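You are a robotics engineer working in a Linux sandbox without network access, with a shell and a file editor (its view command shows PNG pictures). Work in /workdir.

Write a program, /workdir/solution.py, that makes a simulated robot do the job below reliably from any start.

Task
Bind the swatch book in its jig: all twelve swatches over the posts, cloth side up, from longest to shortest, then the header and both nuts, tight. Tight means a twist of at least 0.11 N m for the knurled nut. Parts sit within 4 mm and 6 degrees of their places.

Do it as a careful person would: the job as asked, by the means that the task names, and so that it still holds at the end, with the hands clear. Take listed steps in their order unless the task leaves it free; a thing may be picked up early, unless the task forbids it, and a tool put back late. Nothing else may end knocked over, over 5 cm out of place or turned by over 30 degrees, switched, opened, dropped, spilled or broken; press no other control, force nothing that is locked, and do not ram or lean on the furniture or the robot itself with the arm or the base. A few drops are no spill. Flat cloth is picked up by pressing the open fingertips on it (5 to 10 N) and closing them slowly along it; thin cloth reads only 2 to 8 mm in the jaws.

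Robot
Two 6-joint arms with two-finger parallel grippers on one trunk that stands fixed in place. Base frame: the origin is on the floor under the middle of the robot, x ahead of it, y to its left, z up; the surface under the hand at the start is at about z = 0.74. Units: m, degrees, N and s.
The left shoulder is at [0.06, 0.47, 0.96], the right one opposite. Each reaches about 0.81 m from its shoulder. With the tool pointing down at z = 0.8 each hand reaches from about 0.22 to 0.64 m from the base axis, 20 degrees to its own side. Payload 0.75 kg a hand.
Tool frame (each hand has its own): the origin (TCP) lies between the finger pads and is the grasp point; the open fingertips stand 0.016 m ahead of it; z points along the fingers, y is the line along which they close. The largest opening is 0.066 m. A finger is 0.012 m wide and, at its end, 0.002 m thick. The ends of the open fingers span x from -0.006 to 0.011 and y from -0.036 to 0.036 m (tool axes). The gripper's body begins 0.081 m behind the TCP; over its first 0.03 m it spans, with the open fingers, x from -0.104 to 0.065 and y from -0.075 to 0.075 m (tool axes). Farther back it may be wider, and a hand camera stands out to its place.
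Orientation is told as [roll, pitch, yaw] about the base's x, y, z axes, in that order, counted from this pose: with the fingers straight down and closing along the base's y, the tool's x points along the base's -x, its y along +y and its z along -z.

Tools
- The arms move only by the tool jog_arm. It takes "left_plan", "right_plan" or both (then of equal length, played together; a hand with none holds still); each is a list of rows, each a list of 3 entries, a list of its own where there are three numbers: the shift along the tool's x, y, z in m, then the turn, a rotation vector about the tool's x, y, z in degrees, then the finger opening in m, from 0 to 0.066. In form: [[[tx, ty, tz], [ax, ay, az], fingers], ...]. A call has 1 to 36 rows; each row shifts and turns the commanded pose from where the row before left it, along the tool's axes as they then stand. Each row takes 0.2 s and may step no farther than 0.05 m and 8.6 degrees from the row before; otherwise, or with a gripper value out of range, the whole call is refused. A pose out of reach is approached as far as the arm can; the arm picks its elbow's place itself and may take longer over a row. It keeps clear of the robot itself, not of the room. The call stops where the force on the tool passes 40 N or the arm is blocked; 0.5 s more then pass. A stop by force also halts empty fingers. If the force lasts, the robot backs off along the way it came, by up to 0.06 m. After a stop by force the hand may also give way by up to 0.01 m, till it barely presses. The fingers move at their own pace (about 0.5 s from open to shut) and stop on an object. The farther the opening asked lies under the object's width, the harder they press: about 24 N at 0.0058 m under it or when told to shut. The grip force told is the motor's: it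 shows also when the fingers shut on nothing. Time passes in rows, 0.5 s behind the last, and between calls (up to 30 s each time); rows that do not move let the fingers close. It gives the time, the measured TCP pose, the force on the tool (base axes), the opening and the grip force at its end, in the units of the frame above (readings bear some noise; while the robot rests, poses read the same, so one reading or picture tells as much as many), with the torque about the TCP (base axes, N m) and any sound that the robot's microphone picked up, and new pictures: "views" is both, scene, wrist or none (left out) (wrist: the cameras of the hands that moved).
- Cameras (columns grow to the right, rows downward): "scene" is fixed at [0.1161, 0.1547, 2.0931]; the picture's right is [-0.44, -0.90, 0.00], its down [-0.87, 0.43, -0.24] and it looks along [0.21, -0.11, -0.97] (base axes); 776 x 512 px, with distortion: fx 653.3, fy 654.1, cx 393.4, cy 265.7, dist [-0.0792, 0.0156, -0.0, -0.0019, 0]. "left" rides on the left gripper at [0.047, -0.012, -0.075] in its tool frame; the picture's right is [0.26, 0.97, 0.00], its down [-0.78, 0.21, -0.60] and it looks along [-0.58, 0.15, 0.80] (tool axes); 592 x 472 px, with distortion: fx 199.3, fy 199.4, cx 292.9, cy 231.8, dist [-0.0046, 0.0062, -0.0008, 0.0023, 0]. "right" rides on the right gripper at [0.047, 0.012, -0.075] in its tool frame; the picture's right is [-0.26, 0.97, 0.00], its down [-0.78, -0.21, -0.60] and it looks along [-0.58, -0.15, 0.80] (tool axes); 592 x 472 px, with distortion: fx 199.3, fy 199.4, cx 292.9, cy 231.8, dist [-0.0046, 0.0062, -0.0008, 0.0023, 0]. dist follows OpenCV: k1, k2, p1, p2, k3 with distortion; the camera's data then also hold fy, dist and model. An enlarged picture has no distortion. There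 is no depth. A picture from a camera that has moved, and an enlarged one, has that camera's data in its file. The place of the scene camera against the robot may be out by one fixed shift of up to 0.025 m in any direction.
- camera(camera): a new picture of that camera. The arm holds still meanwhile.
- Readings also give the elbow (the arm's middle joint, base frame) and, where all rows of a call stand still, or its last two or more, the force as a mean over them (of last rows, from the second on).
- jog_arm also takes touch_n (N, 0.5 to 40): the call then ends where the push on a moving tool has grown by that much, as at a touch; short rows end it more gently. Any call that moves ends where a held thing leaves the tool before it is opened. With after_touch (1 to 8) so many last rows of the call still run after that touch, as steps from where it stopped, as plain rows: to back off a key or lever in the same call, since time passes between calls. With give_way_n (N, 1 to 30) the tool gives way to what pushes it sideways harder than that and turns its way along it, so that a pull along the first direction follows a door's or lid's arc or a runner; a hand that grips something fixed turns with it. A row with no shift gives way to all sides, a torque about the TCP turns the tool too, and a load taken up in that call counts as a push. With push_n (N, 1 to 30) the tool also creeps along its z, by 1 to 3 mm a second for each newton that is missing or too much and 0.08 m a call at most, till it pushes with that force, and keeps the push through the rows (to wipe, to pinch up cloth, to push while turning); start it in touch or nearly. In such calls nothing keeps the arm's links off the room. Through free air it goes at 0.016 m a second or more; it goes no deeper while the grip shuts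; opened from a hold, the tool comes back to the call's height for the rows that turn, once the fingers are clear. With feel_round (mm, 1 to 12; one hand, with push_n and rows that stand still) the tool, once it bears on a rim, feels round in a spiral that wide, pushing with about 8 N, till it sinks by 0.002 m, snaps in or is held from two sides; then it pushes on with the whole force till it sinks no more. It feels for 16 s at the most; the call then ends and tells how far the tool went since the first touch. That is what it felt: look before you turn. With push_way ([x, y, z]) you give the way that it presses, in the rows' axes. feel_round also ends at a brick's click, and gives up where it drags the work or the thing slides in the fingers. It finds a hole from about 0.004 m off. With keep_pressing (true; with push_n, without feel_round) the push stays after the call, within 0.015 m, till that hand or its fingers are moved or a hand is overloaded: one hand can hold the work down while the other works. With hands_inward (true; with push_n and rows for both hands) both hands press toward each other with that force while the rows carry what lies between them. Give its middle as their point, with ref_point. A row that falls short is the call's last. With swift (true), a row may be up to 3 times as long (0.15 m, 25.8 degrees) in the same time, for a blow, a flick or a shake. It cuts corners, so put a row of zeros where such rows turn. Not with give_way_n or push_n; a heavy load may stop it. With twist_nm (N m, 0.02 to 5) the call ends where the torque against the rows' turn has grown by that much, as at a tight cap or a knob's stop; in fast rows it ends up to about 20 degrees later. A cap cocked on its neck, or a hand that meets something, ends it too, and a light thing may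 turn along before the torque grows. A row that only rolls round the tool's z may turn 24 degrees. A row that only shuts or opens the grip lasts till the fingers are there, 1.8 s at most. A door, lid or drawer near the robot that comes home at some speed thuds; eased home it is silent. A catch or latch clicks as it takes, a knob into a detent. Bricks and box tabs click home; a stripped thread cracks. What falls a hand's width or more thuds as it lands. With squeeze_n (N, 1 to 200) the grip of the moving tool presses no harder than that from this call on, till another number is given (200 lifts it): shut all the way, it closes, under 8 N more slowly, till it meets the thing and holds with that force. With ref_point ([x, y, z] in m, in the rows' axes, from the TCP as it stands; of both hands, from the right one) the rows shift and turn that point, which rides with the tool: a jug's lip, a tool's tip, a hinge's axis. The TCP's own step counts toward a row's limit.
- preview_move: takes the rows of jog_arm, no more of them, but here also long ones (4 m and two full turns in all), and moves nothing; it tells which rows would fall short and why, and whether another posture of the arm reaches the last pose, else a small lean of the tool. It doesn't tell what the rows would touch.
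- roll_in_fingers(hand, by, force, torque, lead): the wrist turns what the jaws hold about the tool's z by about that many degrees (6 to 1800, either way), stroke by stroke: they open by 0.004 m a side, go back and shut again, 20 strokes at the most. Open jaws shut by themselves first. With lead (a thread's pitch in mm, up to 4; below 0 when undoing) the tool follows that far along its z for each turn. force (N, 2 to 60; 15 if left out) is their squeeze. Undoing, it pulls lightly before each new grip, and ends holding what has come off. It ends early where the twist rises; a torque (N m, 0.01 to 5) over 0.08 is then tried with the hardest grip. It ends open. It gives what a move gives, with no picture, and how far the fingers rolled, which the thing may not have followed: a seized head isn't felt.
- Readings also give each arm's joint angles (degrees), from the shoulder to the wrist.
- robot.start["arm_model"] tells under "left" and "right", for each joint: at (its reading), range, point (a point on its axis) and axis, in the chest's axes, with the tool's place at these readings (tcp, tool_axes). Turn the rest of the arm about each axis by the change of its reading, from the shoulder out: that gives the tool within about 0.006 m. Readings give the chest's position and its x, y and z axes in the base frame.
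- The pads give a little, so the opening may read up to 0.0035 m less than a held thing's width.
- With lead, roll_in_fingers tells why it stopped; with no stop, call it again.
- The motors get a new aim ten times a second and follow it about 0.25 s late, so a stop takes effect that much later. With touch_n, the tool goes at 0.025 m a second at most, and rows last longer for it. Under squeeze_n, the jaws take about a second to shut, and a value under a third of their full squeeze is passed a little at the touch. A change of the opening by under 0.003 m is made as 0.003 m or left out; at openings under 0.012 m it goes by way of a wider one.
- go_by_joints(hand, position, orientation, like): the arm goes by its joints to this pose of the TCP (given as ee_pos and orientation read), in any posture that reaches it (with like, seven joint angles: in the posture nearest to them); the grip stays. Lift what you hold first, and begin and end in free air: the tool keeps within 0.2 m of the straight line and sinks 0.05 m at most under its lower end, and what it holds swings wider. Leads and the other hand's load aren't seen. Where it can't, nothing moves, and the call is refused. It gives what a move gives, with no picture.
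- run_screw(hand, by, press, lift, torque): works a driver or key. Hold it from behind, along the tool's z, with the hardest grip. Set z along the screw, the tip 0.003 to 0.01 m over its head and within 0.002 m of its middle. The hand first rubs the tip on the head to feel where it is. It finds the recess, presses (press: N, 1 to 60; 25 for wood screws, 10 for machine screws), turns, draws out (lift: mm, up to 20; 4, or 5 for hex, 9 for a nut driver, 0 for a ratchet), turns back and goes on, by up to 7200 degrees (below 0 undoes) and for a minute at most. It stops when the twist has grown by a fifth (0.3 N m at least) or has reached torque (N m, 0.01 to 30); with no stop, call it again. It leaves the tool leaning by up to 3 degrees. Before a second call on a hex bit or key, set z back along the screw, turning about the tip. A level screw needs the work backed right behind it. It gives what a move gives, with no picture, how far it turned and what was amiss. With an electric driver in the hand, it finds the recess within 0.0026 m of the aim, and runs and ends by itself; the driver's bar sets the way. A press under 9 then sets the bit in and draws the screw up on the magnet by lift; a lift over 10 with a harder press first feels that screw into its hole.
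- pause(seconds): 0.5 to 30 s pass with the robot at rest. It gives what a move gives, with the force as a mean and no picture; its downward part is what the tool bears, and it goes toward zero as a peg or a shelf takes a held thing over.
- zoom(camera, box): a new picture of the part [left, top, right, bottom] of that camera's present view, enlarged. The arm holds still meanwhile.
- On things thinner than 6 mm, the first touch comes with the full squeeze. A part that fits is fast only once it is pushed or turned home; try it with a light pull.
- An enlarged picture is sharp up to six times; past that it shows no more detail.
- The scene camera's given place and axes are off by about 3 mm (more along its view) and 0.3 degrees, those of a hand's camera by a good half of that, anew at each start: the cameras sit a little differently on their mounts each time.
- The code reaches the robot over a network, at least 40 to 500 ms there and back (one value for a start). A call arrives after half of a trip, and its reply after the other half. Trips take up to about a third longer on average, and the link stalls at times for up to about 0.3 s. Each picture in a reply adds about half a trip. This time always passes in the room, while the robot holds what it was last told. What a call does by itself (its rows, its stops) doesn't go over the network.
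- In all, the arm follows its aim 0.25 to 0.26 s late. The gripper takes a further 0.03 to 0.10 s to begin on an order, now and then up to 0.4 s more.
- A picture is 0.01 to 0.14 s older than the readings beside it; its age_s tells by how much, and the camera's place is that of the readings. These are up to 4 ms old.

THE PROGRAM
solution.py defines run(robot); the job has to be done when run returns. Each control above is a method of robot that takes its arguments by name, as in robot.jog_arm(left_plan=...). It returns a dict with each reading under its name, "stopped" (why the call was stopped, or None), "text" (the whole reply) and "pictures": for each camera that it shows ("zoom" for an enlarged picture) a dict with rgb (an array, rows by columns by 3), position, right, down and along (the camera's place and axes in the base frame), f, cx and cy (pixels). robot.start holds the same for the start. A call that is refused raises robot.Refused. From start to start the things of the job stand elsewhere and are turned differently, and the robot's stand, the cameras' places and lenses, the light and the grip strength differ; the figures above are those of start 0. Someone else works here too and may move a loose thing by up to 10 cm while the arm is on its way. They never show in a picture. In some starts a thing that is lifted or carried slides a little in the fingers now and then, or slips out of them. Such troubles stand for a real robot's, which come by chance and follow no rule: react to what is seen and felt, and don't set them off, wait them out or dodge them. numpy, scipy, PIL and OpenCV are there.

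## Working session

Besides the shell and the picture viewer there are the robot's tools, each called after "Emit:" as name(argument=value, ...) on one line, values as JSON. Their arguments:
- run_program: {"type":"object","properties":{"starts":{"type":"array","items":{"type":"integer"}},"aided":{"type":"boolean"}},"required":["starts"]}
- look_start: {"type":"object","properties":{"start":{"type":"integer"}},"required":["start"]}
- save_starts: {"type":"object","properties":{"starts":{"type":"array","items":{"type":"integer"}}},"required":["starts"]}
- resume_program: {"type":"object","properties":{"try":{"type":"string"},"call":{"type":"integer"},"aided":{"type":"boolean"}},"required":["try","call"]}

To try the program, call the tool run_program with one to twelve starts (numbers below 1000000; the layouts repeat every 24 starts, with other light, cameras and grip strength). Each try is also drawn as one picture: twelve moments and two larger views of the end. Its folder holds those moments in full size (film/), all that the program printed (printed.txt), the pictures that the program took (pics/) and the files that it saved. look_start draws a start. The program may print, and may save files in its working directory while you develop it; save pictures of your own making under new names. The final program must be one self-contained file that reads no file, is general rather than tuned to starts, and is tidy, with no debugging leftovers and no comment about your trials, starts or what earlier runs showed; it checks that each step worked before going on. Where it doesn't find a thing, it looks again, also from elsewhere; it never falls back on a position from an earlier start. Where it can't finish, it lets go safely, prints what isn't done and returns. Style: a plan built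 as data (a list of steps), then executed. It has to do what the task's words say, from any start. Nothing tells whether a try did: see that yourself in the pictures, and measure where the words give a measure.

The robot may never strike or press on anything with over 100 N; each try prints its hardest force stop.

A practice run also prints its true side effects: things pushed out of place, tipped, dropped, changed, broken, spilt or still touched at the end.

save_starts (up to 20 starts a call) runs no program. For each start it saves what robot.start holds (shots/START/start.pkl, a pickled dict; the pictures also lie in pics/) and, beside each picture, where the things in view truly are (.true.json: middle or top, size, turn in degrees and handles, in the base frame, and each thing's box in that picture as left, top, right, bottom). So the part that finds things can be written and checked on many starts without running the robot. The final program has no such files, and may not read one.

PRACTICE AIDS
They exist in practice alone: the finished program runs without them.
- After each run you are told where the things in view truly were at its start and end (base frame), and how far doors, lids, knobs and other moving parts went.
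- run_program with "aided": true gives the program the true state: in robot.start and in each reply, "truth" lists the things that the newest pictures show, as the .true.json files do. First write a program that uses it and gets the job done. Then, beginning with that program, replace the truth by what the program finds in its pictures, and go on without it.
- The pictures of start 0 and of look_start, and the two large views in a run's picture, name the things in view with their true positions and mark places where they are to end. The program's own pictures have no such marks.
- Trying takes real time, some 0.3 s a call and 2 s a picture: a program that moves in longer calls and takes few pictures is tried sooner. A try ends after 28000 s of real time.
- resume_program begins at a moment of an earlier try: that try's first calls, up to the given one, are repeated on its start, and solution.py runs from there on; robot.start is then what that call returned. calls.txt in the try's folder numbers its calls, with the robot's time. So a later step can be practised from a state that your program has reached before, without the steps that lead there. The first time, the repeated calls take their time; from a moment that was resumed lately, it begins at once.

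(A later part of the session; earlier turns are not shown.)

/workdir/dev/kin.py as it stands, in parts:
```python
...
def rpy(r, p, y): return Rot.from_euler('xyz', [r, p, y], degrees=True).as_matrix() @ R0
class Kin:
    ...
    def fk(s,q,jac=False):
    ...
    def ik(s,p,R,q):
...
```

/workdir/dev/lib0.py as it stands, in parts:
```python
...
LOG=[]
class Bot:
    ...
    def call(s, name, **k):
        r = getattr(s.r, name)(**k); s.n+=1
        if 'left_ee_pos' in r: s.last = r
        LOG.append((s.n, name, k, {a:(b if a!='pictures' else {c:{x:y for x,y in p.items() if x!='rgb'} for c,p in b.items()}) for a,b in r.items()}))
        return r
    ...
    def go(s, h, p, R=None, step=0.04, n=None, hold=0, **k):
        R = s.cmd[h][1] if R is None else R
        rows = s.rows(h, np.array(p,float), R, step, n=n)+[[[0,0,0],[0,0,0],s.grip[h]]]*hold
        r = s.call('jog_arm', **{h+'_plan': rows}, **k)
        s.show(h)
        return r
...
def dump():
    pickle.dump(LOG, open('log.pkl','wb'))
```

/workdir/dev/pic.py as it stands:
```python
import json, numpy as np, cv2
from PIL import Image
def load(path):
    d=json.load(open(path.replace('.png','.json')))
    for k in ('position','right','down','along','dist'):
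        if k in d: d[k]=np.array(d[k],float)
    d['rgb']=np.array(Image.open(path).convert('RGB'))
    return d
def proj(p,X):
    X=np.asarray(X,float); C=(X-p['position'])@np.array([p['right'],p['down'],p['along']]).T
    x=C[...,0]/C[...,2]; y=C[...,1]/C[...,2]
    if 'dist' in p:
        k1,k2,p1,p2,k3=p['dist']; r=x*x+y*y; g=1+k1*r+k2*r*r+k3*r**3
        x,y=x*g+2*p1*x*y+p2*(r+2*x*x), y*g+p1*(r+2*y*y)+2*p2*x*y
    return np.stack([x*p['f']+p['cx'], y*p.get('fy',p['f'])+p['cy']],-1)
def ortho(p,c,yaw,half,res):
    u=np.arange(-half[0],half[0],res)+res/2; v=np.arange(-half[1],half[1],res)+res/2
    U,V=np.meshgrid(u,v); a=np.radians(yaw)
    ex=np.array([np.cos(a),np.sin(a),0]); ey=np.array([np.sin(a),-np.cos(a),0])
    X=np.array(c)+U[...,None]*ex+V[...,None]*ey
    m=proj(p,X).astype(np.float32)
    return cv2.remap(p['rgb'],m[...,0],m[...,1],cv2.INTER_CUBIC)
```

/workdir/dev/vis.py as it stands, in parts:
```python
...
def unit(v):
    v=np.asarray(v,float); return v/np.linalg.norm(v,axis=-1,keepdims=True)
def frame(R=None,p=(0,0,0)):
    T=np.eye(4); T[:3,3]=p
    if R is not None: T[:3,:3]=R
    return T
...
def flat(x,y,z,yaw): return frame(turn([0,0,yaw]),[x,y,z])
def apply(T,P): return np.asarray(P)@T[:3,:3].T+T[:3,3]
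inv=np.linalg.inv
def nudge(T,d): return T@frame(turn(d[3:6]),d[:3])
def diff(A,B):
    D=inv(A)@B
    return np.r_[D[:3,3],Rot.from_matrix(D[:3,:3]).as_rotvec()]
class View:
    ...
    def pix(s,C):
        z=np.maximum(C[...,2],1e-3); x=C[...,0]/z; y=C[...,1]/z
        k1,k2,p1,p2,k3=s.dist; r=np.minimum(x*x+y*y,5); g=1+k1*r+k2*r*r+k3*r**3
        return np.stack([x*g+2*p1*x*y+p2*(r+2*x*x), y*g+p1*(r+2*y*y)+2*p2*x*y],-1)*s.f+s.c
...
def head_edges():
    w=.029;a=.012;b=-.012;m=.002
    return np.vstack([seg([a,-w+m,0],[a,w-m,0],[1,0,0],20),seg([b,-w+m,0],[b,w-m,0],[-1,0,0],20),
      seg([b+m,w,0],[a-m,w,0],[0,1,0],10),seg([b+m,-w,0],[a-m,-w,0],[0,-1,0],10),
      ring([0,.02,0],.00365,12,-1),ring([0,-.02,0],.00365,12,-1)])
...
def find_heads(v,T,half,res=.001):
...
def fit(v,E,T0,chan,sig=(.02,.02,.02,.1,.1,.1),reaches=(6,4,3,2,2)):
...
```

```bash
cd /workdir; cat > dev/ba.py <<'EOF'
import sys; sys.path.insert(0,'/workdir/dev')
from pic import load
from vis import *
from kin import Kin, rpy
import json, glob, pickle
from scipy.optimize import least_squares
np.set_printoptions(precision=2, suppress=True, linewidth=200)
run=sys.argv[1]; s=int(run.split('start')[1])
th=[t for t in json.load(open(f'/workdir/shots/{s}/pics/000_scene.true.json'))['things'] if t['name'].endswith('swatch')]
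def pose(t):
    T=flat(*t['centre'][:2],.759,np.radians(t['yaw']+90)); return T@frame(None,[t['size'][1]/2-.012,0,0])
P=[pose(t) for t in th]; E=head_edges()
L=[l for l in pickle.load(open(run+'/log.pkl','rb')) if set(l[3].get('pictures',{}))&{'left','right'}]
fs=[f for f in sorted(glob.glob(run+'/pics/*.png')) if '000_' not in f and ('left' in f or 'right' in f)]
assert len(L)==len(fs)
obs=[];views=[]
for k,f in enumerate(fs):
    v=View(load(f)); views.append(v); chan=v.img.min(2)
    c=v.T[:3,3]+v.T[:3,2]*0.1
    for H in find_heads(v,flat(c[0],c[1],.759,0),(.25,.25)):
        d=[np.linalg.norm(H[:3,3]-p[:3,3]) for p in P]; j=int(np.argmin(d))
        if d[j]>.04: continue
        if H[:3,0]@P[j][:3,0]<0: H=H@flat(0,0,0,np.pi)
        T,good,m,_=fit(v,E,H,chan,sig=(.02,.02,.02,.05,.05,.1))
        if good.mean()>.75: obs.append((k,j,good,m,T))
print(len(obs),'obs')
cams=[v.T.copy() for v in views]; sw=[p.copy() for p in P]
def resid(o,C,S):
    k,j,good,m,_=o; v=views[k]; Tc=inv(C)@S; e=E[good]
    u=v.pix(apply(Tc,e[:,:3])); t=unit(v.pix(apply(Tc,e[:,:3]+1e-4*e[:,3:6]))-u)
    return (u-m[good])[:,0]*t[:,1]-(u-m[good])[:,1]*t[:,0]
nc=len(cams);N=6*nc+3*12; B3=np.eye(6)[[0,1,5]]
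for it in range(8):
    H=np.zeros((N,N));g=np.zeros(N);rs=[]
    for o in obs:
        k,j=o[:2]; r=resid(o,cams[k],sw[j]); rs.append(r)
        J=np.array([(resid(o,nudge(cams[k],d*1e-6),sw[j])-r)/1e-6 for d in np.eye(6)]+[(resid(o,cams[k],nudge(sw[j],d*1e-6))-r)/1e-6 for d in B3]).T
        w=1/(1+(r/(0.5 if it>2 else 10))**2)/.09
        ix=np.r_[6*k+np.arange(6),6*nc+3*j+np.arange(3)]
        H[np.ix_(ix,ix)]+=J.T@(w[:,None]*J); g[ix]+=J.T@(w*r)
    for j in range(12):
        ix=6*nc+3*j+np.arange(3); w=1/np.array([.0004,.0004,.006])**2
        H[ix,ix]+=w; g[ix]+=w*(B3@diff(P[j],sw[j]))
    H+=np.eye(N)*100
    d=-np.linalg.solve(H,g)
    cams=[nudge(c,d[6*k:6*k+6]) for k,c in enumerate(cams)]; sw=[nudge(c,d[6*nc+3*j:6*nc+3*j+3]@B3) for j,c in enumerate(sw)]
print('rms px',np.sqrt(np.mean(np.concatenate(rs)**2)))
out=[]
for k,l in enumerate(L):
    h='left' if 'left' in fs[k].split('/')[-1] else 'right'; r=l[3]
    tool=frame(rpy(*r[h+'_orientation']),r[h+'_ee_pos']); X=inv(views[k].T)@tool
    true=cams[k]@X; n=sum(o[0]==k for o in obs)
    out.append(dict(h=h,n=n,read=views[k].T,true=cams[k],tool=tool,q=r[h+'_joint angles'],H=H[6*k:6*k+6,6*k:6*k+6]))
    print(k,h[0],n,np.array(r[h+'_joint angles'])[[0,1,3,4,5,6]],'dp',(true[:3,3]-tool[:3,3])*1000,'dr',np.degrees(Rot.from_matrix(true[:3,:3]@tool[:3,:3].T).as_rotvec()))
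pickle.dump(out,open(run+'/ba.pkl','wb'))
EOF
python3 dev/ba.py runs/007_start0 | awk 'NR<12 || (NR>28&&NR<50) || NR>67'; python3 dev/ba.py runs/007_start6 | head -2
```

```text
362 obs
rms px 0.30326536234271
0 l 4 [ 36.4  -5.8 128.9 -11.   43.1  61.8] dp [ 5.57  0.01 -2.16] dr [-0.66  0.76  2.51]
1 l 4 [22.7 25.4 76.9  0.2 78.3 54.4] dp [ 1.06  3.4  -4.95] dr [-0.47  0.25  2.59]
2 l 3 [ 10.7  19.7  98.3  19.1  59.9 -65.4] dp [ 1.04 -2.71 -3.15] dr [-0.15  1.25  2.56]
3 l 3 [ 58.2  11.5 109.2 -33.3  63.2 105.4] dp [9.7  7.23 0.89] dr [-1.78  1.03  1.73]
4 l 5 [ 28.8   3.6 112.1   1.3  49.1   7.9] dp [ 3.24  0.92 -4.81] dr [-0.45  0.65  2.76]
5 l 5 [ 33.   15.7 103.4   1.   58.1  85. ] dp [ 4.08  4.48 -2.5 ] dr [-0.37  0.54  2.29]
6 l 4 [ 32.6  20.8  94.    2.2  66.1 -30.7] dp [ 2.88 -0.12 -3.31] dr [0.33 0.91 2.9 ]
7 l 4 [ 61.   22.1  93.5 -31.5  72.1  98.8] dp [ 6.71  6.11 -1.65] dr [-1.27 -0.3   1.98]
8 l 6 [35.  21.3 81.3 -6.  80.6 28. ] dp [ 3.94  2.43 -4.5 ] dr [-0.1  -0.08  2.7 ]
26 l 5 [ 33.9  10.7 110.8  -6.6  50.7  37.7] dp [ 4.02  2.98 -2.68] dr [-0.46  0.41  2.2 ]
27 l 5 [ 34.1  11.  110.5  -6.3  50.5  37.5] dp [ 3.8   1.32 -3.23] dr [-0.52  0.47  2.39]
28 l 5 [ 33.9  11.  110.2  -6.3  50.7  37.9] dp [ 4.35  2.35 -3.2 ] dr [-0.56  0.52  2.59]
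29 l 5 [ 34.1  12.2 110.2  -6.4  50.7  37.7] dp [ 4.47  1.94 -3.51] dr [-0.55  0.49  2.57]
30 l 5 [ 34.1  10.7 110.2  -6.6  50.6  37.9] dp [ 4.43  1.91 -2.97] dr [-0.7   0.43  2.61]
31 l 5 [ 34.1  10.9 110.8  -6.8  50.6  38.3] dp [ 4.22  1.86 -3.24] dr [-0.55  0.58  2.59]
32 l 5 [ 34.1  11.  110.   -6.5  50.4  38.1] dp [ 4.27  2.02 -3.14] dr [-0.6   0.57  2.55]
33 l 5 [ 34.1  11.  110.1  -6.5  50.7  37.9] dp [ 4.22  1.99 -3.16] dr [-0.68  0.58  2.57]
34 l 5 [ 34.1  11.  110.1  -6.7  50.7  37.8] dp [ 4.68  2.38 -3.12] dr [-0.55  0.5   2.52]
35 l 5 [ 34.1  11.  110.1  -6.6  51.2  38. ] dp [ 4.46  1.96 -3.19] dr [-0.55  0.52  2.58]
36 l 5 [ 34.1  11.1 110.1  -6.8  50.1  38.2] dp [ 4.37  1.95 -3.14] dr [-0.64  0.5   2.56]
37 l 5 [ 34.1  11.1 110.1  -6.7  50.6  38. ] dp [ 4.57  2.03 -3.05] dr [-0.59  0.55  2.55]
38 l 5 [ 34.1  11.1 110.1  -6.7  50.4  37.9] dp [ 4.43  2.18 -3.2 ] dr [-0.66  0.52  2.53]
39 r 5 [33.3 22.4 82.3 -2.9 76.1 10. ] dp [ 0.55 -0.97  0.7 ] dr [ 3.31  2.69 -2.51]
40 r 4 [ 25.3  15.1 101.3  15.4  56.7 -47.7] dp [4.03 1.1  3.04] dr [ 3.23  1.94 -3.06]
41 r 4 [  6.7   0.7 128.   40.4  44.1 -80.8] dp [9.43 0.04 5.42] dr [ 3.65  0.76 -3.4 ]
42 r 5 [26.7 22.4 82.5 -1.  75.4 28.9] dp [ 2.61 -0.35 -0.6 ] dr [ 3.56  2.11 -2.24]
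43 r 4 [ 25.3   2.2 120.8  12.   44.9 -24.9] dp [5.59 0.83 3.34] dr [ 3.06  2.05 -3.47]
44 r 5 [22.9 24.  77.5  7.8 79.3 -7.5] dp [0.92 2.36 0.41] dr [ 3.73  1.74 -1.91]
45 r 5 [ 43.    5.4 123.4 -34.2  30.6  68.1] dp [ 3.96 -8.34 -1.9 ] dr [ 2.56  2.82 -4.14]
46 r 4 [ 37.1  12.8 102.9   0.1  63.1  65.3] dp [ 1.98 -1.78 -0.73] dr [ 2.72  2.01 -2.46]
65 r 5 [ 40.5  12.4 108.2  -8.7  52.   45.2] dp [ 1.22 -4.62 -0.7 ] dr [ 2.69  2.43 -3.11]
66 r 5 [ 40.6  12.7 107.7  -8.6  52.5  45.2] dp [ 1.88 -2.84 -1.34] dr [ 2.61  2.46 -3.24]
67 r 5 [ 40.4  12.8 107.6  -8.6  52.2  45.5] dp [ 2.08 -3.13 -1.25] dr [ 2.51  2.46 -3.29]
68 r 5 [ 40.5  13.9 107.5  -8.6  52.3  45.4] dp [ 1.72 -3.29 -1.  ] dr [ 2.56  2.47 -3.33]
69 r 5 [ 40.7  12.6 107.5  -8.7  52.3  45.4] dp [ 2.26 -2.87 -0.42] dr [ 2.64  2.36 -3.26]
70 r 5 [ 40.6  12.8 108.   -8.8  52.4  45.5] dp [ 1.82 -3.31 -1.47] dr [ 2.48  2.52 -3.31]
71 r 5 [ 40.6  12.8 107.   -8.7  52.4  45.5] dp [ 2.02 -3.17 -1.1 ] dr [ 2.53  2.51 -3.26]
72 r 5 [ 40.6  12.8 107.2  -8.4  52.6  45.4] dp [ 1.96 -3.29 -1.2 ] dr [ 2.56  2.49 -3.24]
73 r 5 [ 40.6  12.9 107.3  -8.9  52.4  45.5] dp [ 2.05 -3.57 -1.01] dr [ 2.53  2.49 -3.27]
74 r 5 [ 40.6  12.9 107.2  -8.7  52.9  45.4] dp [ 1.85 -3.12 -1.06] dr [ 2.54  2.51 -3.28]
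75 r 5 [ 40.6  12.9 107.3  -8.6  52.2  45.6] dp [ 2.54 -2.9  -1.23] dr [ 2.61  2.42 -3.26]
76 r 5 [ 40.6  12.9 107.3  -8.7  52.3  45.9] dp [ 2.02 -3.49 -1.35] dr [ 2.52  2.51 -3.28]
77 r 5 [ 40.6  13.  107.3  -8.6  52.2  44.8] dp [ 1.84 -3.41 -1.16] dr [ 2.55  2.49 -3.28]
374 obs
rms px 0.2655588128486999
```

```bash
cd /workdir; cat > dev/calfit.py <<'EOF'
import sys; sys.path.insert(0,'/workdir/dev')
from vis import *
from kin import Kin, rpy
import pickle
np.set_printoptions(precision=2, suppress=True, linewidth=220)
for run in sys.argv[1:]:
  s=int(run.split('start')[1]); st=pickle.load(open(f'/workdir/shots/{s}/start.pkl','rb'))
  D=pickle.load(open(run+'/ba.pkl','rb')); LOG=pickle.load(open(run+'/log.pkl','rb'))
  for h in ('left','right'):
    K=Kin(st,h)
    # direction history
    qs=[np.array(st[h+'_joint angles'])[K.idx]]; dirs=[]; play=np.zeros(6)
    for l in LOG:
        if h+'_plan' not in l[2]: continue
        q=np.array(l[3][h+'_joint angles'])[K.idx]; play=np.clip(play+(q-qs[-1])/.15,-1,1); qs.append(q)
        if h in l[3].get('pictures',{}): dirs.append(play.copy())
    d=[x for x in D if x['h']==h]
    rows=[]
    for x,dr in zip(d,dirs):
        if x['n']<3: continue
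        q=np.radians(np.array(x['q'])[K.idx]); p,R,J=K.fk(q,True)
        true=x['true']@inv(x['read'])@x['tool']; e=np.r_[true[:3,3]-x['tool'][:3,3],Rot.from_matrix(true[:3,:3]@x['tool'][:3,:3].T).as_rotvec()]
        Z=np.zeros((3,3)); M=np.block([[R,Z],[Z,R]])
        sh=K.pt[1]; r=p-sh; S=np.array([[0,r[2],-r[1]],[-r[2],0,r[0]],[r[1],-r[0],0]])
        base=np.block([[np.eye(3),S],[Z,np.eye(3)]])
        u=np.cross(J[3:,1],[0,0,1]); 
        cols=dict(off=J,cam=M,base=base,play=J*dr,sag=J*(-J[2])*1.0,
           gain=J*(q-q.mean()*0), sin=np.c_[J*np.sin(q),J*np.cos(q)])
        rows.append((e,cols))
    W=np.r_[[1/.0003]*3,[1/.0015]*3]
    for use in (['off','cam'],['off','cam','play'],['off','cam','play','sag'],['off','cam','play','sag','base'],['off','cam','play','sag','gain'],['off','cam','play','sag','sin']):
        A=np.vstack([W[:,None]*np.hstack([c[k] for k in use]) for e,c in rows]); b=np.concatenate([W*e for e,c in rows])
        pr=np.concatenate([dict(off=[.04]*6,cam=[.002]*3+[.004]*3,base=[.003]*3+[.01]*3,play=[.003]*6,sag=[.03]*6,gain=[.02]*6,sin=[.02]*12)[k] for k in use])
        x=np.linalg.solve(A.T@A+np.diag(1/pr**2),A.T@b); r=(b-A@x).reshape(-1,6)/W
        print(run[-6:],h,'+'.join(use),'rms mm',r[:,:3].std(0)*1000,'deg',np.degrees(r[:,3:].std(0)))
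        if len(use)==5 and use[-1] in('base','gain'):
            o=0
            for k in use:
                n=rows[0][1][k].shape[1]; y=x[o:o+n]; o+=n
                print('      ',k, np.r_[y[:3]*1000,np.degrees(y[3:])] if k in('cam','base') else np.degrees(y))
EOF
python3 dev/calfit.py runs/007_start0 runs/007_start6
```

```text
start0 left off+cam rms mm [1.11 1.08 0.86] deg [0.23 0.26 0.25]
start0 left off+cam+play rms mm [1.11 0.96 0.87] deg [0.22 0.25 0.23]
start0 left off+cam+play+sag rms mm [1.09 1.   0.77] deg [0.22 0.26 0.22]
start0 left off+cam+play+sag+base rms mm [1.01 0.92 0.68] deg [0.18 0.24 0.19]
       off [-0.2  -0.19 -0.19 -0.05 -0.29  2.39]
       cam [-1.88 -0.57  7.77  0.03  0.06 -0.02]
       play [-0.06 -0.01 -0.03 -0.08  0.01 -0.14]
       sag [ 0.    0.01  2.91  1.76 -1.18  0.  ]
       base [ 2.83  0.16  6.74 -0.29  0.33  0.01]
start0 left off+cam+play+sag+gain rms mm [0.84 0.87 0.78] deg [0.21 0.25 0.19]
       off [ 0.08 -0.46  1.66  0.24 -0.38  2.12]
       cam [-2.09 -0.74 -0.23  0.2   0.24 -0.02]
       play [-0.05  0.02 -0.02 -0.09  0.02 -0.11]
       sag [ 0.    3.35 -0.    1.55  1.67 -0.  ]
       gain [-1.13 -1.99 -0.84  0.49 -0.09 -0.23]
start0 left off+cam+play+sag+sin rms mm [0.81 0.84 0.69] deg [0.18 0.26 0.18]
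start0 right off+cam rms mm [1.14 0.82 0.69] deg [0.2  0.26 0.21]
start0 right off+cam+play rms mm [1.01 0.75 0.7 ] deg [0.19 0.27 0.19]
start0 right off+cam+play+sag rms mm [1.   0.74 0.71] deg [0.19 0.26 0.19]
start0 right off+cam+play+sag+base rms mm [0.83 0.6  0.67] deg [0.15 0.22 0.19]
       off [-0.74  0.78 -0.14  4.    0.17  0.44]
       cam [-1.85  1.06  1.99  0.06 -0.08  0.  ]
       play [-0.05 -0.02 -0.03 -0.09  0.03 -0.12]
       sag [ 0.   -0.59  0.06 -0.78 -0.78 -0.  ]
       base [ 4.32 -7.4   3.46  0.27 -0.08 -0.05]
start0 right off+cam+play+sag+gain rms mm [0.84 0.66 0.72] deg [0.2  0.25 0.15]
       off [-1.34  0.8   2.17  4.02  0.57 -0.43]
       cam [-2.24 -0.34 -2.33 -0.24 -0.07 -0.  ]
       play [-0.03 -0.02 -0.03 -0.09  0.04 -0.09]
       sag [ 0.   -0.31 -2.24 -5.66  0.55 -0.01]
       gain [-0.71 -1.15 -0.89 -0.76 -0.52 -0.16]
start0 right off+cam+play+sag+sin rms mm [0.85 0.67 0.71] deg [0.18 0.25 0.16]
start6 left off+cam rms mm [0.85 1.15 1.19] deg [0.11 0.11 0.13]
start6 left off+cam+play rms mm [0.82 1.05 1.08] deg [0.13 0.13 0.14]
start6 left off+cam+play+sag rms mm [0.7  1.11 0.7 ] deg [0.14 0.14 0.1 ]
start6 left off+cam+play+sag+base rms mm [0.48 0.49 0.39] deg [0.08 0.1  0.07]
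       off [-0.19 -0.19 -0.2  -0.1   2.38  1.55]
       cam [-0.42  2.71  1.64 -0.01  0.15 -0.02]
       play [-0.01 -0.   -0.01 -0.02 -0.01 -0.02]
       sag [ 0.   -0.13  0.42  0.47 -1.63  0.  ]
       base [ 7.83 -1.18 -0.18 -0.14  0.2   0.01]
start6 left off+cam+play+sag+gain rms mm [0.56 0.63 0.72] deg [0.12 0.14 0.14]
       off [ 0.03  0.72 -1.83  0.03  1.37  1.29]
       cam [-0.56  2.72 -1.21  0.09  0.29 -0.01]
       play [-0.    0.   -0.   -0.02  0.    0.01]
       sag [ 0.    2.4  -0.39  1.47  1.17 -0.  ]
       gain [-1.34 -1.35  0.2   0.58  0.77 -0.19]
start6 left off+cam+play+sag+sin rms mm [0.43 0.63 0.56] deg [0.12 0.15 0.13]
start6 right off+cam rms mm [0.79 1.04 1.02] deg [0.13 0.12 0.08]
start6 right off+cam+play rms mm [0.79 0.99 0.92] deg [0.14 0.11 0.08]
start6 right off+cam+play+sag rms mm [0.68 0.86 0.41] deg [0.19 0.12 0.05]
start6 right off+cam+play+sag+base rms mm [0.31 0.37 0.29] deg [0.09 0.1  0.05]
       off [-0.7   0.13 -0.24  2.67 -2.31 -0.1 ]
       cam [-1.2  -0.44 -1.35  0.15 -0.04 -0.  ]
       play [-0.01  0.   -0.01 -0.03  0.   -0.03]
       sag [ 0.    0.07 -0.31 -0.22 -0.72  0.  ]
       base [-7.68 -3.35 -1.46 -0.02 -0.11 -0.04]
start6 right off+cam+play+sag+gain rms mm [0.5  0.46 0.49] deg [0.15 0.12 0.08]
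       off [-0.9  -0.43  3.58  2.63 -1.91  0.14]
       cam [-0.6  -0.28  0.36  0.19 -0.23  0.  ]
       play [-0.01  0.02  0.   -0.02 -0.01 -0.02]
       sag [ 0.   -1.73 -0.62  1.47 -1.57 -0.  ]
       gain [ 0.6  -0.16 -1.05 -0.18 -0.85  0.12]
start6 right off+cam+play+sag+sin rms mm [0.37 0.43 0.49] deg [0.14 0.12 0.09]
```

```bash
cd /workdir
cat > /tmp/a.py <<'EOF'
import sys; sys.path.insert(0,'/workdir/dev')
from kin import *
import pickle
np.set_printoptions(precision=2, suppress=True, linewidth=200)
for s in (0,6):
 st=pickle.load(open(f'/workdir/shots/{s}/start.pkl','rb'))
 L=pickle.load(open(f'/workdir/runs/007_start{s}/log.pkl','rb'))
 for h in ('left','right'):
  K=Kin(st,h)
  p=np.array(st[h+'_ee_pos']);R=rpy(*st[h+'_orientation']); A=[]; qp=np.radians(np.array(st[h+'_joint angles'])[K.idx])
  for n,name,k,r in L:
    if h+'_plan' not in k: continue
    for row in k[h+'_plan']:
        p=p+R@row[0]; R=R@Rot.from_rotvec(np.radians(row[1])).as_matrix()
    q=np.radians(np.array(r[h+'_joint angles'])[K.idx])
    a,B,J=K.fk(q,True); qc=K.ik(p,R,q)
    tau=J.T@np.r_[r[h+'_force'],r[h+'_ft_torque']]
    A.append(np.r_[np.degrees(q-qp),np.degrees(qc-q),tau,-J[2,1],-J[2,2]]); qp=q
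  A=np.array(A)
  print(s,h)
  for j in range(6):
    sl,ic=np.polyfit(A[:,6+j],A[:,12+j],1); res=A[:,12+j]-sl*A[:,6+j]-ic
    big=A[:27]; up=big[big[:,j]>2,6+j]; dn=big[big[:,j]<-2,6+j]
    sw=A[27+7*j:34+7*j]
    print(' j',j,'kp %.1f ic %.2f res %.2f'%(np.degrees(sl),ic,res.std()),'| big up %.2f+-%.2f dn %.2f+-%.2f'%(up.mean(),up.std(),dn.mean(),dn.std()),'| sweep dq',sw[:,j],'e',sw[:,6+j])
EOF
python3 /tmp/a.py
```

```text
0 left
 j 0 kp -27.3 ic -0.06 res 0.32 | big up 0.22+-0.08 dn -0.01+-0.16 | sweep dq [ 1.6 -0.3 -1.1 -0.5 -0.8  0.4  0.7] e [ 0.07 -0.38 -0.03 -0.28 -0.23  0.12  0.17]
 j 1 kp 10.8 ic 0.16 res 0.73 | big up 0.52+-0.12 dn -0.33+-0.66 | sweep dq [ 2.1  0.1 -1.  -1.5 -1.2  0.   1.2] e [ 0.62 -0.73 -0.98 -0.73 -0.78  0.47  0.52]
 j 2 kp -214.8 ic 0.09 res 1.24 | big up 0.07+-0.54 dn -0.84+-0.31 | sweep dq [ 2.1 -0.4 -1.1 -1.5 -0.9  0.4  1.2] e [ 0.36 -0.49 -0.64 -0.39 -0.74  0.11  0.16]
 j 3 kp -2.4 ic 0.00 res 0.15 | big up -0.67+-0.47 dn -0.72+-0.25 | sweep dq [ 2.7 -0.9 -1.8 -1.1 -1.7  0.8  1.8] e [-0.4 -1.  -0.7 -1.1 -0.9 -0.2 -0.5]
 j 4 kp 46.3 ic 0.34 res 1.14 | big up 0.48+-0.28 dn -0.01+-0.40 | sweep dq [ 2.4 -0.7 -1.2 -1.7 -1.5  0.7  1.4] e [ 0.47 -0.33 -0.63 -0.43 -0.43  0.37  0.47]
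 j 5 kp -1.5 ic 0.01 res 0.04 | big up 0.57+-0.23 dn 0.26+-0.51 | sweep dq [ 2.1 -0.7 -1.6 -1.5 -1.4  1.2  1.6] e [0.92 0.12 0.22 0.22 0.12 0.42 0.32]
0 right
 j 0 kp -20.8 ic -0.06 res 0.31 | big up 0.09+-0.11 dn -0.16+-0.13 | sweep dq [ 1.5 -0.4 -1.  -0.5 -0.8  0.5  0.6] e [-0.04 -0.39 -0.14 -0.39 -0.34 -0.09  0.06]
 j 1 kp -16.0 ic 0.16 res 0.64 | big up 0.47+-0.19 dn -0.62+-0.41 | sweep dq [ 2.1  0.  -1.  -1.1 -1.2  0.   1. ] e [ 0.56 -0.69 -0.94 -1.09 -1.14  0.11  0.36]
 j 2 kp -209.0 ic 0.62 res 1.03 | big up 0.34+-0.25 dn -0.50+-0.25 | sweep dq [ 1.9 -0.3 -1.1 -1.2 -1.5  0.4  1.3] e [ 0.69 -0.26 -0.41 -0.46 -0.21  0.64  0.59]
 j 3 kp -1.6 ic 0.04 res 0.13 | big up 0.50+-0.32 dn 0.17+-0.24 | sweep dq [ 2.7 -0.8 -1.6 -1.8 -1.3  0.9  1.7] e [0.83 0.13 0.23 0.53 0.33 0.93 0.73]
 j 4 kp 50.3 ic 0.44 res 1.09 | big up 0.22+-0.15 dn -0.19+-0.25 | sweep dq [ 2.7 -0.9 -1.3 -1.9 -1.4  1.   1.6] e [ 0.03 -0.57 -0.77 -0.37 -0.47  0.03 -0.07]
 j 5 kp -0.4 ic -0.01 res 0.04 | big up 0.05+-0.20 dn -0.40+-0.42 | sweep dq [ 2.3 -0.7 -1.3 -1.4 -1.4  1.2  0.5] e [ 0.12 -0.68 -0.88 -0.98 -1.08 -0.78  0.22]
6 left
 j 0 kp -9.6 ic -0.03 res 0.28 | big up 0.09+-0.13 dn 0.01+-0.19 | sweep dq [ 1.5 -0.3 -0.6 -1.  -0.7  0.5  0.7] e [ 0.15 -0.3  -0.45 -0.2  -0.25 -0.    0.05]
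 j 1 kp -8.4 ic -0.01 res 0.54 | big up 0.65+-0.18 dn -0.12+-0.63 | sweep dq [ 2.2  0.  -1.2 -1.5 -1.1  0.   1.1] e [ 0.49 -0.76 -0.81 -0.56 -0.71  0.54  0.69]
 j 2 kp -186.4 ic -0.16 res 1.00 | big up -0.04+-0.35 dn -0.71+-0.35 | sweep dq [ 2.  -0.2 -1.5 -1.2 -1.4  0.4  1.4] e [ 0.48 -0.57 -0.32 -0.37 -0.22  0.63  0.48]
 j 3 kp -3.6 ic -0.01 res 0.13 | big up -0.49+-0.43 dn -0.38+-0.29 | sweep dq [ 2.4 -1.1 -1.5 -1.3 -1.7  1.1  1.8] e [-0.05 -0.45 -0.45 -0.65 -0.45 -0.05 -0.35]
 j 4 kp 53.7 ic 0.06 res 0.90 | big up 0.54+-0.28 dn 0.07+-0.22 | sweep dq [ 2.9 -1.1 -1.6 -1.7 -1.3  1.1  1.3] e [ 0.27 -0.13 -0.03  0.17 -0.03  0.37  0.57]
 j 5 kp -3.2 ic 0.01 res 0.04 | big up 0.28+-0.35 dn 0.29+-0.51 | sweep dq [ 2.8 -1.  -1.7 -1.4 -1.5  1.3  2.1] e [ 0.53  0.03  0.23  0.13  0.13  0.33 -0.27]
6 right
 j 0 kp -8.9 ic -0.05 res 0.39 | big up 0.10+-0.15 dn -0.11+-0.15 | sweep dq [ 1.4 -0.1 -1.  -0.6 -0.7  0.3  0.7] e [ 0.14 -0.51 -0.26 -0.41 -0.46 -0.01  0.04]
 j 1 kp -4.3 ic 0.27 res 0.79 | big up 0.63+-0.22 dn -0.64+-0.39 | sweep dq [ 1.9  0.1 -0.7 -1.2 -1.2 -0.1  0.9] e [ 0.78 -0.57 -1.12 -1.17 -1.22  0.13  0.48]
 j 2 kp -178.3 ic 0.24 res 1.47 | big up 0.28+-0.27 dn -0.87+-0.42 | sweep dq [ 2.1 -0.4 -1.3 -1.1 -1.4  0.4  1.6] e [ 0.5  -0.35 -0.3  -0.45 -0.3   0.55  0.2 ]
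 j 3 kp -3.4 ic 0.03 res 0.12 | big up 0.07+-0.22 dn -0.18+-0.24 | sweep dq [ 2.7 -0.7 -1.7 -1.6 -1.3  1.   1.3] e [ 0.54 -0.26 -0.06  0.04 -0.16  0.34  0.54]
 j 4 kp 41.4 ic 0.43 res 1.31 | big up 0.52+-0.27 dn -0.13+-0.31 | sweep dq [ 2.5 -1.  -1.1 -1.5 -1.8  1.3  1.4] e [ 0.25 -0.25 -0.65 -0.65 -0.35 -0.15 -0.05]
 j 5 kp 2.1 ic -0.00 res 0.03 | big up 0.07+-0.14 dn -0.15+-0.18 | sweep dq [ 2.6 -0.7 -1.6 -1.6 -1.7  1.4  1.3] e [ 0.3 -0.5 -0.4 -0.3 -0.1  0.   0.2]
```

```bash
cd /workdir; cat > /tmp/a.py <<'EOF'
import sys; sys.path.insert(0,'/workdir/dev')
from kin import *
import pickle
from scipy.optimize import least_squares
np.set_printoptions(precision=2, suppress=True, linewidth=200)
for s in (0,6):
 st=pickle.load(open(f'/workdir/shots/{s}/start.pkl','rb'))
 L=pickle.load(open(f'/workdir/runs/007_start{s}/log.pkl','rb'))
 for h in ('left','right'):
  K=Kin(st,h); LL=[l for l in L if h+'_plan' in l[2]]
  Q=np.array([np.array(r[h+'_joint angles'])[K.idx] for n,_,k,r in LL]); dQ=np.diff(np.vstack([np.array(st[h+'_joint angles'])[K.idx],Q]),axis=0)
  Js=[K.fk(np.radians(q),True)[2] for q in Q]
  def E(x):
    p=np.array(st[h+'_ee_pos'])+x[:3]/1000;R=rpy(*(st[h+'_orientation']+x[3:6])); A=[]
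    for (n,name,k,r),J in zip(LL,Js):
      for row in k[h+'_plan']:
        p=p+R@row[0]; R=R@Rot.from_rotvec(np.radians(row[1])).as_matrix()
      A.append(np.degrees(np.linalg.solve(J,np.r_[p-r[h+'_ee_pos'],Rot.from_matrix(R@rpy(*r[h+'_orientation']).T).as_rotvec()])))
    return np.array(A)
  def f(x):
    A=E(x); return ((A-x[6:12]-np.sign(dQ)*x[12:18])*(abs(dQ)>.5)).ravel()
  r=least_squares(f,np.zeros(18),diff_step=None,x_scale=1,loss='soft_l1',f_scale=.2,max_nfev=8)
  print(s,h,'start ori',st[h+'_orientation'],'offset',r.x[:6],'centre',r.x[6:12],'half',r.x[12:],'rms',f(r.x).reshape(-1,6).std(0))
  if s==0 and h=='left':
    A=E(r.x)
    for a,d in zip(A[:45],dQ): print(a,d)
EOF
python3 /tmp/a.py
```

```text
0 left start ori [0.9, 0.4, -0.3] offset [ 3.03  1.79  0.96 -0.33 -0.5   0.3 ] centre [-0.38 -0.08 -0.36 -0.67 -0.22  0.23] half [0.13 0.5  0.5  0.21 0.36 0.24] rms [0.09 0.34 0.31 0.11 0.23 0.19]
[-0.63 -0.37  0.64 -0.9  -1.14  0.35] [-24.5 -24.5  63.4 -11.  -53.7   1.2]
[-0.31  0.46 -1.36 -0.47  0.27  0.42] [-13.7  31.2 -52.   11.2  35.2  -7.4]
[-0.43 -0.2   0.17 -0.39 -0.61 -0.13] [ -12.    -5.7   21.4   18.9  -18.4 -119.8]
[-0.2   0.68 -0.71 -0.93  0.19  0.86] [ 47.5  -8.2  10.9 -52.4   3.3 170.8]
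[-0.56  0.36 -0.75 -0.37 -0.23 -0.2 ] [-29.4  -7.9   2.9  34.6 -14.1 -97.5]
[-0.17  0.44 -0.78 -0.73 -0.04  0.59] [ 4.2 12.1 -8.7 -0.3  9.  77.1]
[-0.19  0.15 -0.31 -0.73 -0.59 -0.02] [  -0.4    5.1   -9.4    1.2    8.  -115.7]
[-0.34  0.54 -0.67 -0.69  0.21  0.43] [ 28.4   1.3  -0.5 -33.7   6.  129.5]
[-0.27  0.47 -0.93 -0.59  0.01 -0.18] [-26.   -0.8 -12.2  25.5   8.5 -70.8]
[-0.52  0.28  0.16 -0.62 -0.49  0.62] [-5.5  6.3 -1.1  6.9 -4.8 63.4]
[-0.1   0.14 -0.79 -1.01  0.11 -0.14] [  2.5  10.7 -26.5  -1.3  15.2 -26.2]
[-0.28  0.36 -0.8  -1.05  0.35  0.29] [  9.8   5.5   1.1 -25.2   5.   43.9]
[-0.44 -1.42  0.26 -0.19 -0.29 -0.12] [ -8.2 -11.7  11.6  25.6  -8.5 -21. ]
[-0.58  0.05  0.17 -0.56 -0.45 -0.12] [ -4.1   0.6   1.7   1.5  -8.5 -91.7]
[-0.36 -0.69  0.34 -0.45 -0.7   0.38] [-14.  -40.   56.4  11.2 -27.4 -53.6]
[-0.18  0.65 -1.7  -0.93  0.6   0.78] [  7.6  28.6 -35.2  -6.   21.9  17.1]
[-0.3   0.79 -0.96 -0.79  0.68  0.61] [ 32.1  -9.3  21.6 -42.8 -18.7 129.2]
[-0.58  0.63 -1.   -0.18  0.41 -0.15] [-10.5   1.2 -11.2  18.2  12.3 -18.9]
[-0.59 -0.1   0.15 -0.46 -0.42  0.21] [ -32.1  -33.7   49.2   47.9  -41.  -129.9]
[-0.2   0.48 -1.15 -0.84  0.35  0.14] [ 12.1  31.4 -47.1 -27.4  42.4  15. ]
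[-0.19  0.34 -0.86 -0.67 -0.05  0.56] [  8.7  15.  -26.3  -1.1  14.4 144.3]
[-0.26 -1.03  0.57 -0.83 -0.7   0.35] [ 15.2 -11.5  24.2 -19.4 -18.7 -40.7]
[-0.14  0.46 -1.07 -0.58  0.05  0.24] [-22.4  19.7 -26.5  13.7  14.2  -8.1]
[-0.31 -1.09  0.36 -0.3  -0.48 -0.09] [  7.  -19.9  27.4   0.9 -13.5 -66.3]
[-0.19 -0.81  0.26 -1.07 -0.47  0.66] [  1.4 -11.7  11.7  -4.8 -13.   64.8]
[-0.79 -0.63  0.09 -0.63 -0.36 -0.49] [ -2.7  -3.2   5.4  -4.2  -0.5 -24.3]
[-0.32  0.48 -0.75 -0.55 -0.52  0.36] [ 2.  11.4 -6.9  5.7 -0.7 12.7]
[-0.41  0.23 -0.53 -0.44 -0.31 -0.1 ] [ 1.6  0.2 -0.2 -0.1 -0.2  0.4]
[-0.9   0.19 -0.43 -0.44 -0.37 -0.13] [-0.3  0.1 -0.1 -0.1  0.   0.1]
[-0.47  0.22 -0.44 -0.87 -0.38  0.61] [-1.1  0.   0.   0.5  0.  -0.7]
[-0.74  0.18 -0.3  -0.89 -0.58  0.32] [-0.5  0.  -0.2  0.   0.2  0.3]
[-0.7   0.2  -0.26 -0.88 -0.64  0.31] [-0.8  0.   0.   0.   0.  -0.1]
[-0.36  0.16 -0.23 -0.87 -0.65  0.2 ] [0.4 0.  0.  0.  0.  0.2]
[-0.31  0.14 -0.18 -0.88 -0.68  0.2 ] [ 0.7  0.  -0.1  0.   0.   0. ]
[-0.4   0.53 -0.24 -0.55 -0.26  0.11] [ 0.1  2.1  0.  -0.3 -0.2  0. ]
[-0.45 -0.81 -0.17 -0.58 -0.61 -0.02] [ 0.1  0.1  0.  -0.1  0.3  0.2]
[-0.41 -1.06 -0.16 -0.86 -0.48  0.39] [ 0.  -1.   0.   0.3 -0.1 -0.4]
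[-0.48 -0.8  -0.16 -0.54 -0.49 -0.05] [ 0.  -1.5  0.  -0.3 -0.1  0.4]
[-0.46 -0.9  -0.07 -0.71 -0.53  0.01] [ 0.  -1.2  0.   0.1  0.   0. ]
[-0.45  0.37 -0.11 -0.72 -0.49  0.12] [ 0.   0.   0.   0.   0.  -0.1]
[-0.46  0.46 -0.14 -0.67 -0.43  0.26] [ 0.   1.2  0.   0.   0.  -0.1]
[-0.47  0.43  0.19 -0.8  -0.32  0.22] [ 0.   0.1  2.1  0.2 -0.1  0. ]
[-0.49  0.29 -0.59 -0.68 -0.37  0.06] [ 0.   0.1 -0.4 -0.1  0.   0.1]
[-0.53  0.18 -0.73 -0.42 -0.43 -0.25] [ 0.   0.  -1.1 -0.3  0.1  0.3]
[-0.46  0.2  -0.48 -0.52 -0.57  0.13] [ 0.   0.  -1.5  0.1  0.1 -0.3]
0 right start ori [-0.5, 0.7, 0.2] offset [-17.32  27.73   5.96   0.28  -0.87   4.59] centre [ 4.82 -0.93 -0.14  0.05  0.08  0.15] half [0.13 0.6  0.46 0.26 0.23 0.3 ] rms [0.08 0.25 0.15 0.13 0.15 0.24]
6 left start ori [0.6, 0.6, -0.2] offset [ 9.77 11.2  -2.05 -0.08 -0.28  1.97] centre [-1.9   0.07  0.29 -0.52 -0.5   0.38] half [0.09 0.49 0.35 0.11 0.27 0.15] rms [0.11 0.34 0.25 0.12 0.19 0.2 ]
6 right start ori [-0.7, 0.6, 0.2] offset [-23.81  17.85   1.77   0.16  -0.24   3.63] centre [ 3.89 -0.45  0.02 -0.06 -0.05  0.24] half [0.12 0.67 0.49 0.13 0.29 0.15] rms [0.1  0.22 0.22 0.15 0.21 0.11]
```

```bash
cd /workdir; cat dev/lib0.py dev/kin.py > solution.py; cat >> solution.py <<'EOF'
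def run(robot):
    b = Bot(robot); b.show=lambda h:None
    h='left'; K=Kin(robot.start,h)
    try:
        p=np.array([0.47,0.12,0.88]); R=rpy(0,-15,0)
        r=b.call('go_by_joints',hand=h,position=p.tolist(),orientation=[0,-15,0]); b.cmd[h]=(p,R)
        q0=K.ik(*b.cmd[h], np.radians(np.array(b.last[h+'_joint angles'])[K.idx]))
        for j in range(6):
          for n in (2,8):
            amp=[1,2,2,2,2,2][j]
            for f in [1,0.5,0,-0.5,-1,-0.5,0]:
                q=q0.copy(); q[j]+=np.radians(amp*f)
                p,R=K.fk(q)
                b.go(h,p,R,n=n)
                if j==0: b.call('pause',seconds=1)
    finally:
        dump()
EOF
cat > /tmp/a.py <<'EOF'
import sys; sys.path.insert(0,'/workdir/dev')
from kin import *
import pickle,glob
np.set_printoptions(precision=2, suppress=True, linewidth=200)
s=0;h='left'
st=pickle.load(open(f'/workdir/shots/{s}/start.pkl','rb'))
L=pickle.load(open(sorted(glob.glob(f'/workdir/runs/*_start{s}/log.pkl'))[-1],'rb'))
K=Kin(st,h); p=np.array([0.47,0.12,0.88]); R=rpy(0,-15,0)
print(L[0][3]['text'].split('right_ee')[0], L[0][3]['text'].split('right_elbow')[1])
q0=K.ik(p,R,np.radians(np.array(L[0][3][h+'_joint angles'])[K.idx]))
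for n,name,k,r in L:
    for row in k.get(h+'_plan',[]):
        p=p+R@row[0]; R=R@Rot.from_rotvec(np.radians(row[1])).as_matrix()
    q=np.radians(np.array(r[h+'_joint angles'])[K.idx]); qc=K.ik(p,R,q)
    print(n,name[0],r['time'],'c',np.degrees(qc-q0).round(1),'q',np.degrees(q-q0).round(1))
EOF
```

```text
(no output)
```

Emit:
run_program(starts=[0], aided=true)

```text
start 0: the program ran to its end; ended at 177 s after 99 calls; force stops 0; side effects: none; picture: runs/008_start0/film.png
truly, at the start (base frame, m): black swatch middle [0.356, -0.136, 0.756], turned -88.0 degrees; brown swatch middle [0.369, 0.341, 0.756], turned -85.0 degrees; red swatch middle [0.359, -0.224, 0.756], turned -88.0 degrees; orange swatch middle [0.376, 0.253, 0.756], turned -85.0 degrees; yellow swatch middle [0.361, -0.312, 0.756], turned -88.0 degrees; green swatch middle [0.384, 0.166, 0.756], turned -85.0 degrees; teal swatch middle [0.534, -0.218, 0.756], turned -88.0 degrees; blue swatch middle [0.551, 0.269, 0.756], turned -85.0 degrees; purple swatch middle [0.531, -0.131, 0.756], turned -88.0 degrees; pink swatch middle [0.536, -0.306, 0.756], turned -88.0 degrees; beige swatch middle [0.543, 0.357, 0.756], turned -85.0 degrees; white swatch middle [0.558, 0.181, 0.756], turned -85.0 degrees; book header middle [0.63, -0.1, 0.745], turned -56.0 degrees; knurled nut middle [0.633, 0.242, 0.748], turned -74.0 degrees; knurled nut middle [0.617, 0.023, 0.748], turned 77.0 degrees; ribbed board middle [0.446, -0.221, 0.747], turned -88.0 degrees
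truly, at the end (base frame, m): black swatch middle [0.356, -0.136, 0.756], turned -88.0 degrees; brown swatch middle [0.369, 0.341, 0.756], turned -85.0 degrees; red swatch middle [0.359, -0.224, 0.756], turned -88.0 degrees; orange swatch middle [0.376, 0.253, 0.756], turned -85.0 degrees; yellow swatch middle [0.361, -0.312, 0.756], turned -88.0 degrees; green swatch middle [0.384, 0.166, 0.756], turned -85.0 degrees; teal swatch middle [0.534, -0.218, 0.756], turned -88.0 degrees; blue swatch middle [0.551, 0.269, 0.756], turned -85.0 degrees; purple swatch middle [0.531, -0.131, 0.756], turned -88.0 degrees; pink swatch middle [0.536, -0.306, 0.756], turned -88.0 degrees; beige swatch middle [0.543, 0.357, 0.756], turned -85.0 degrees; white swatch middle [0.558, 0.181, 0.756], turned -85.0 degrees; book header middle [0.63, -0.1, 0.745], turned -56.0 degrees; knurled nut middle [0.633, 0.242, 0.748], turned -74.0 degrees; knurled nut middle [0.617, 0.023, 0.748], turned 77.0 degrees; swatch book back middle [0.452, 0.02, 0.791], turned -90.0 degrees
```

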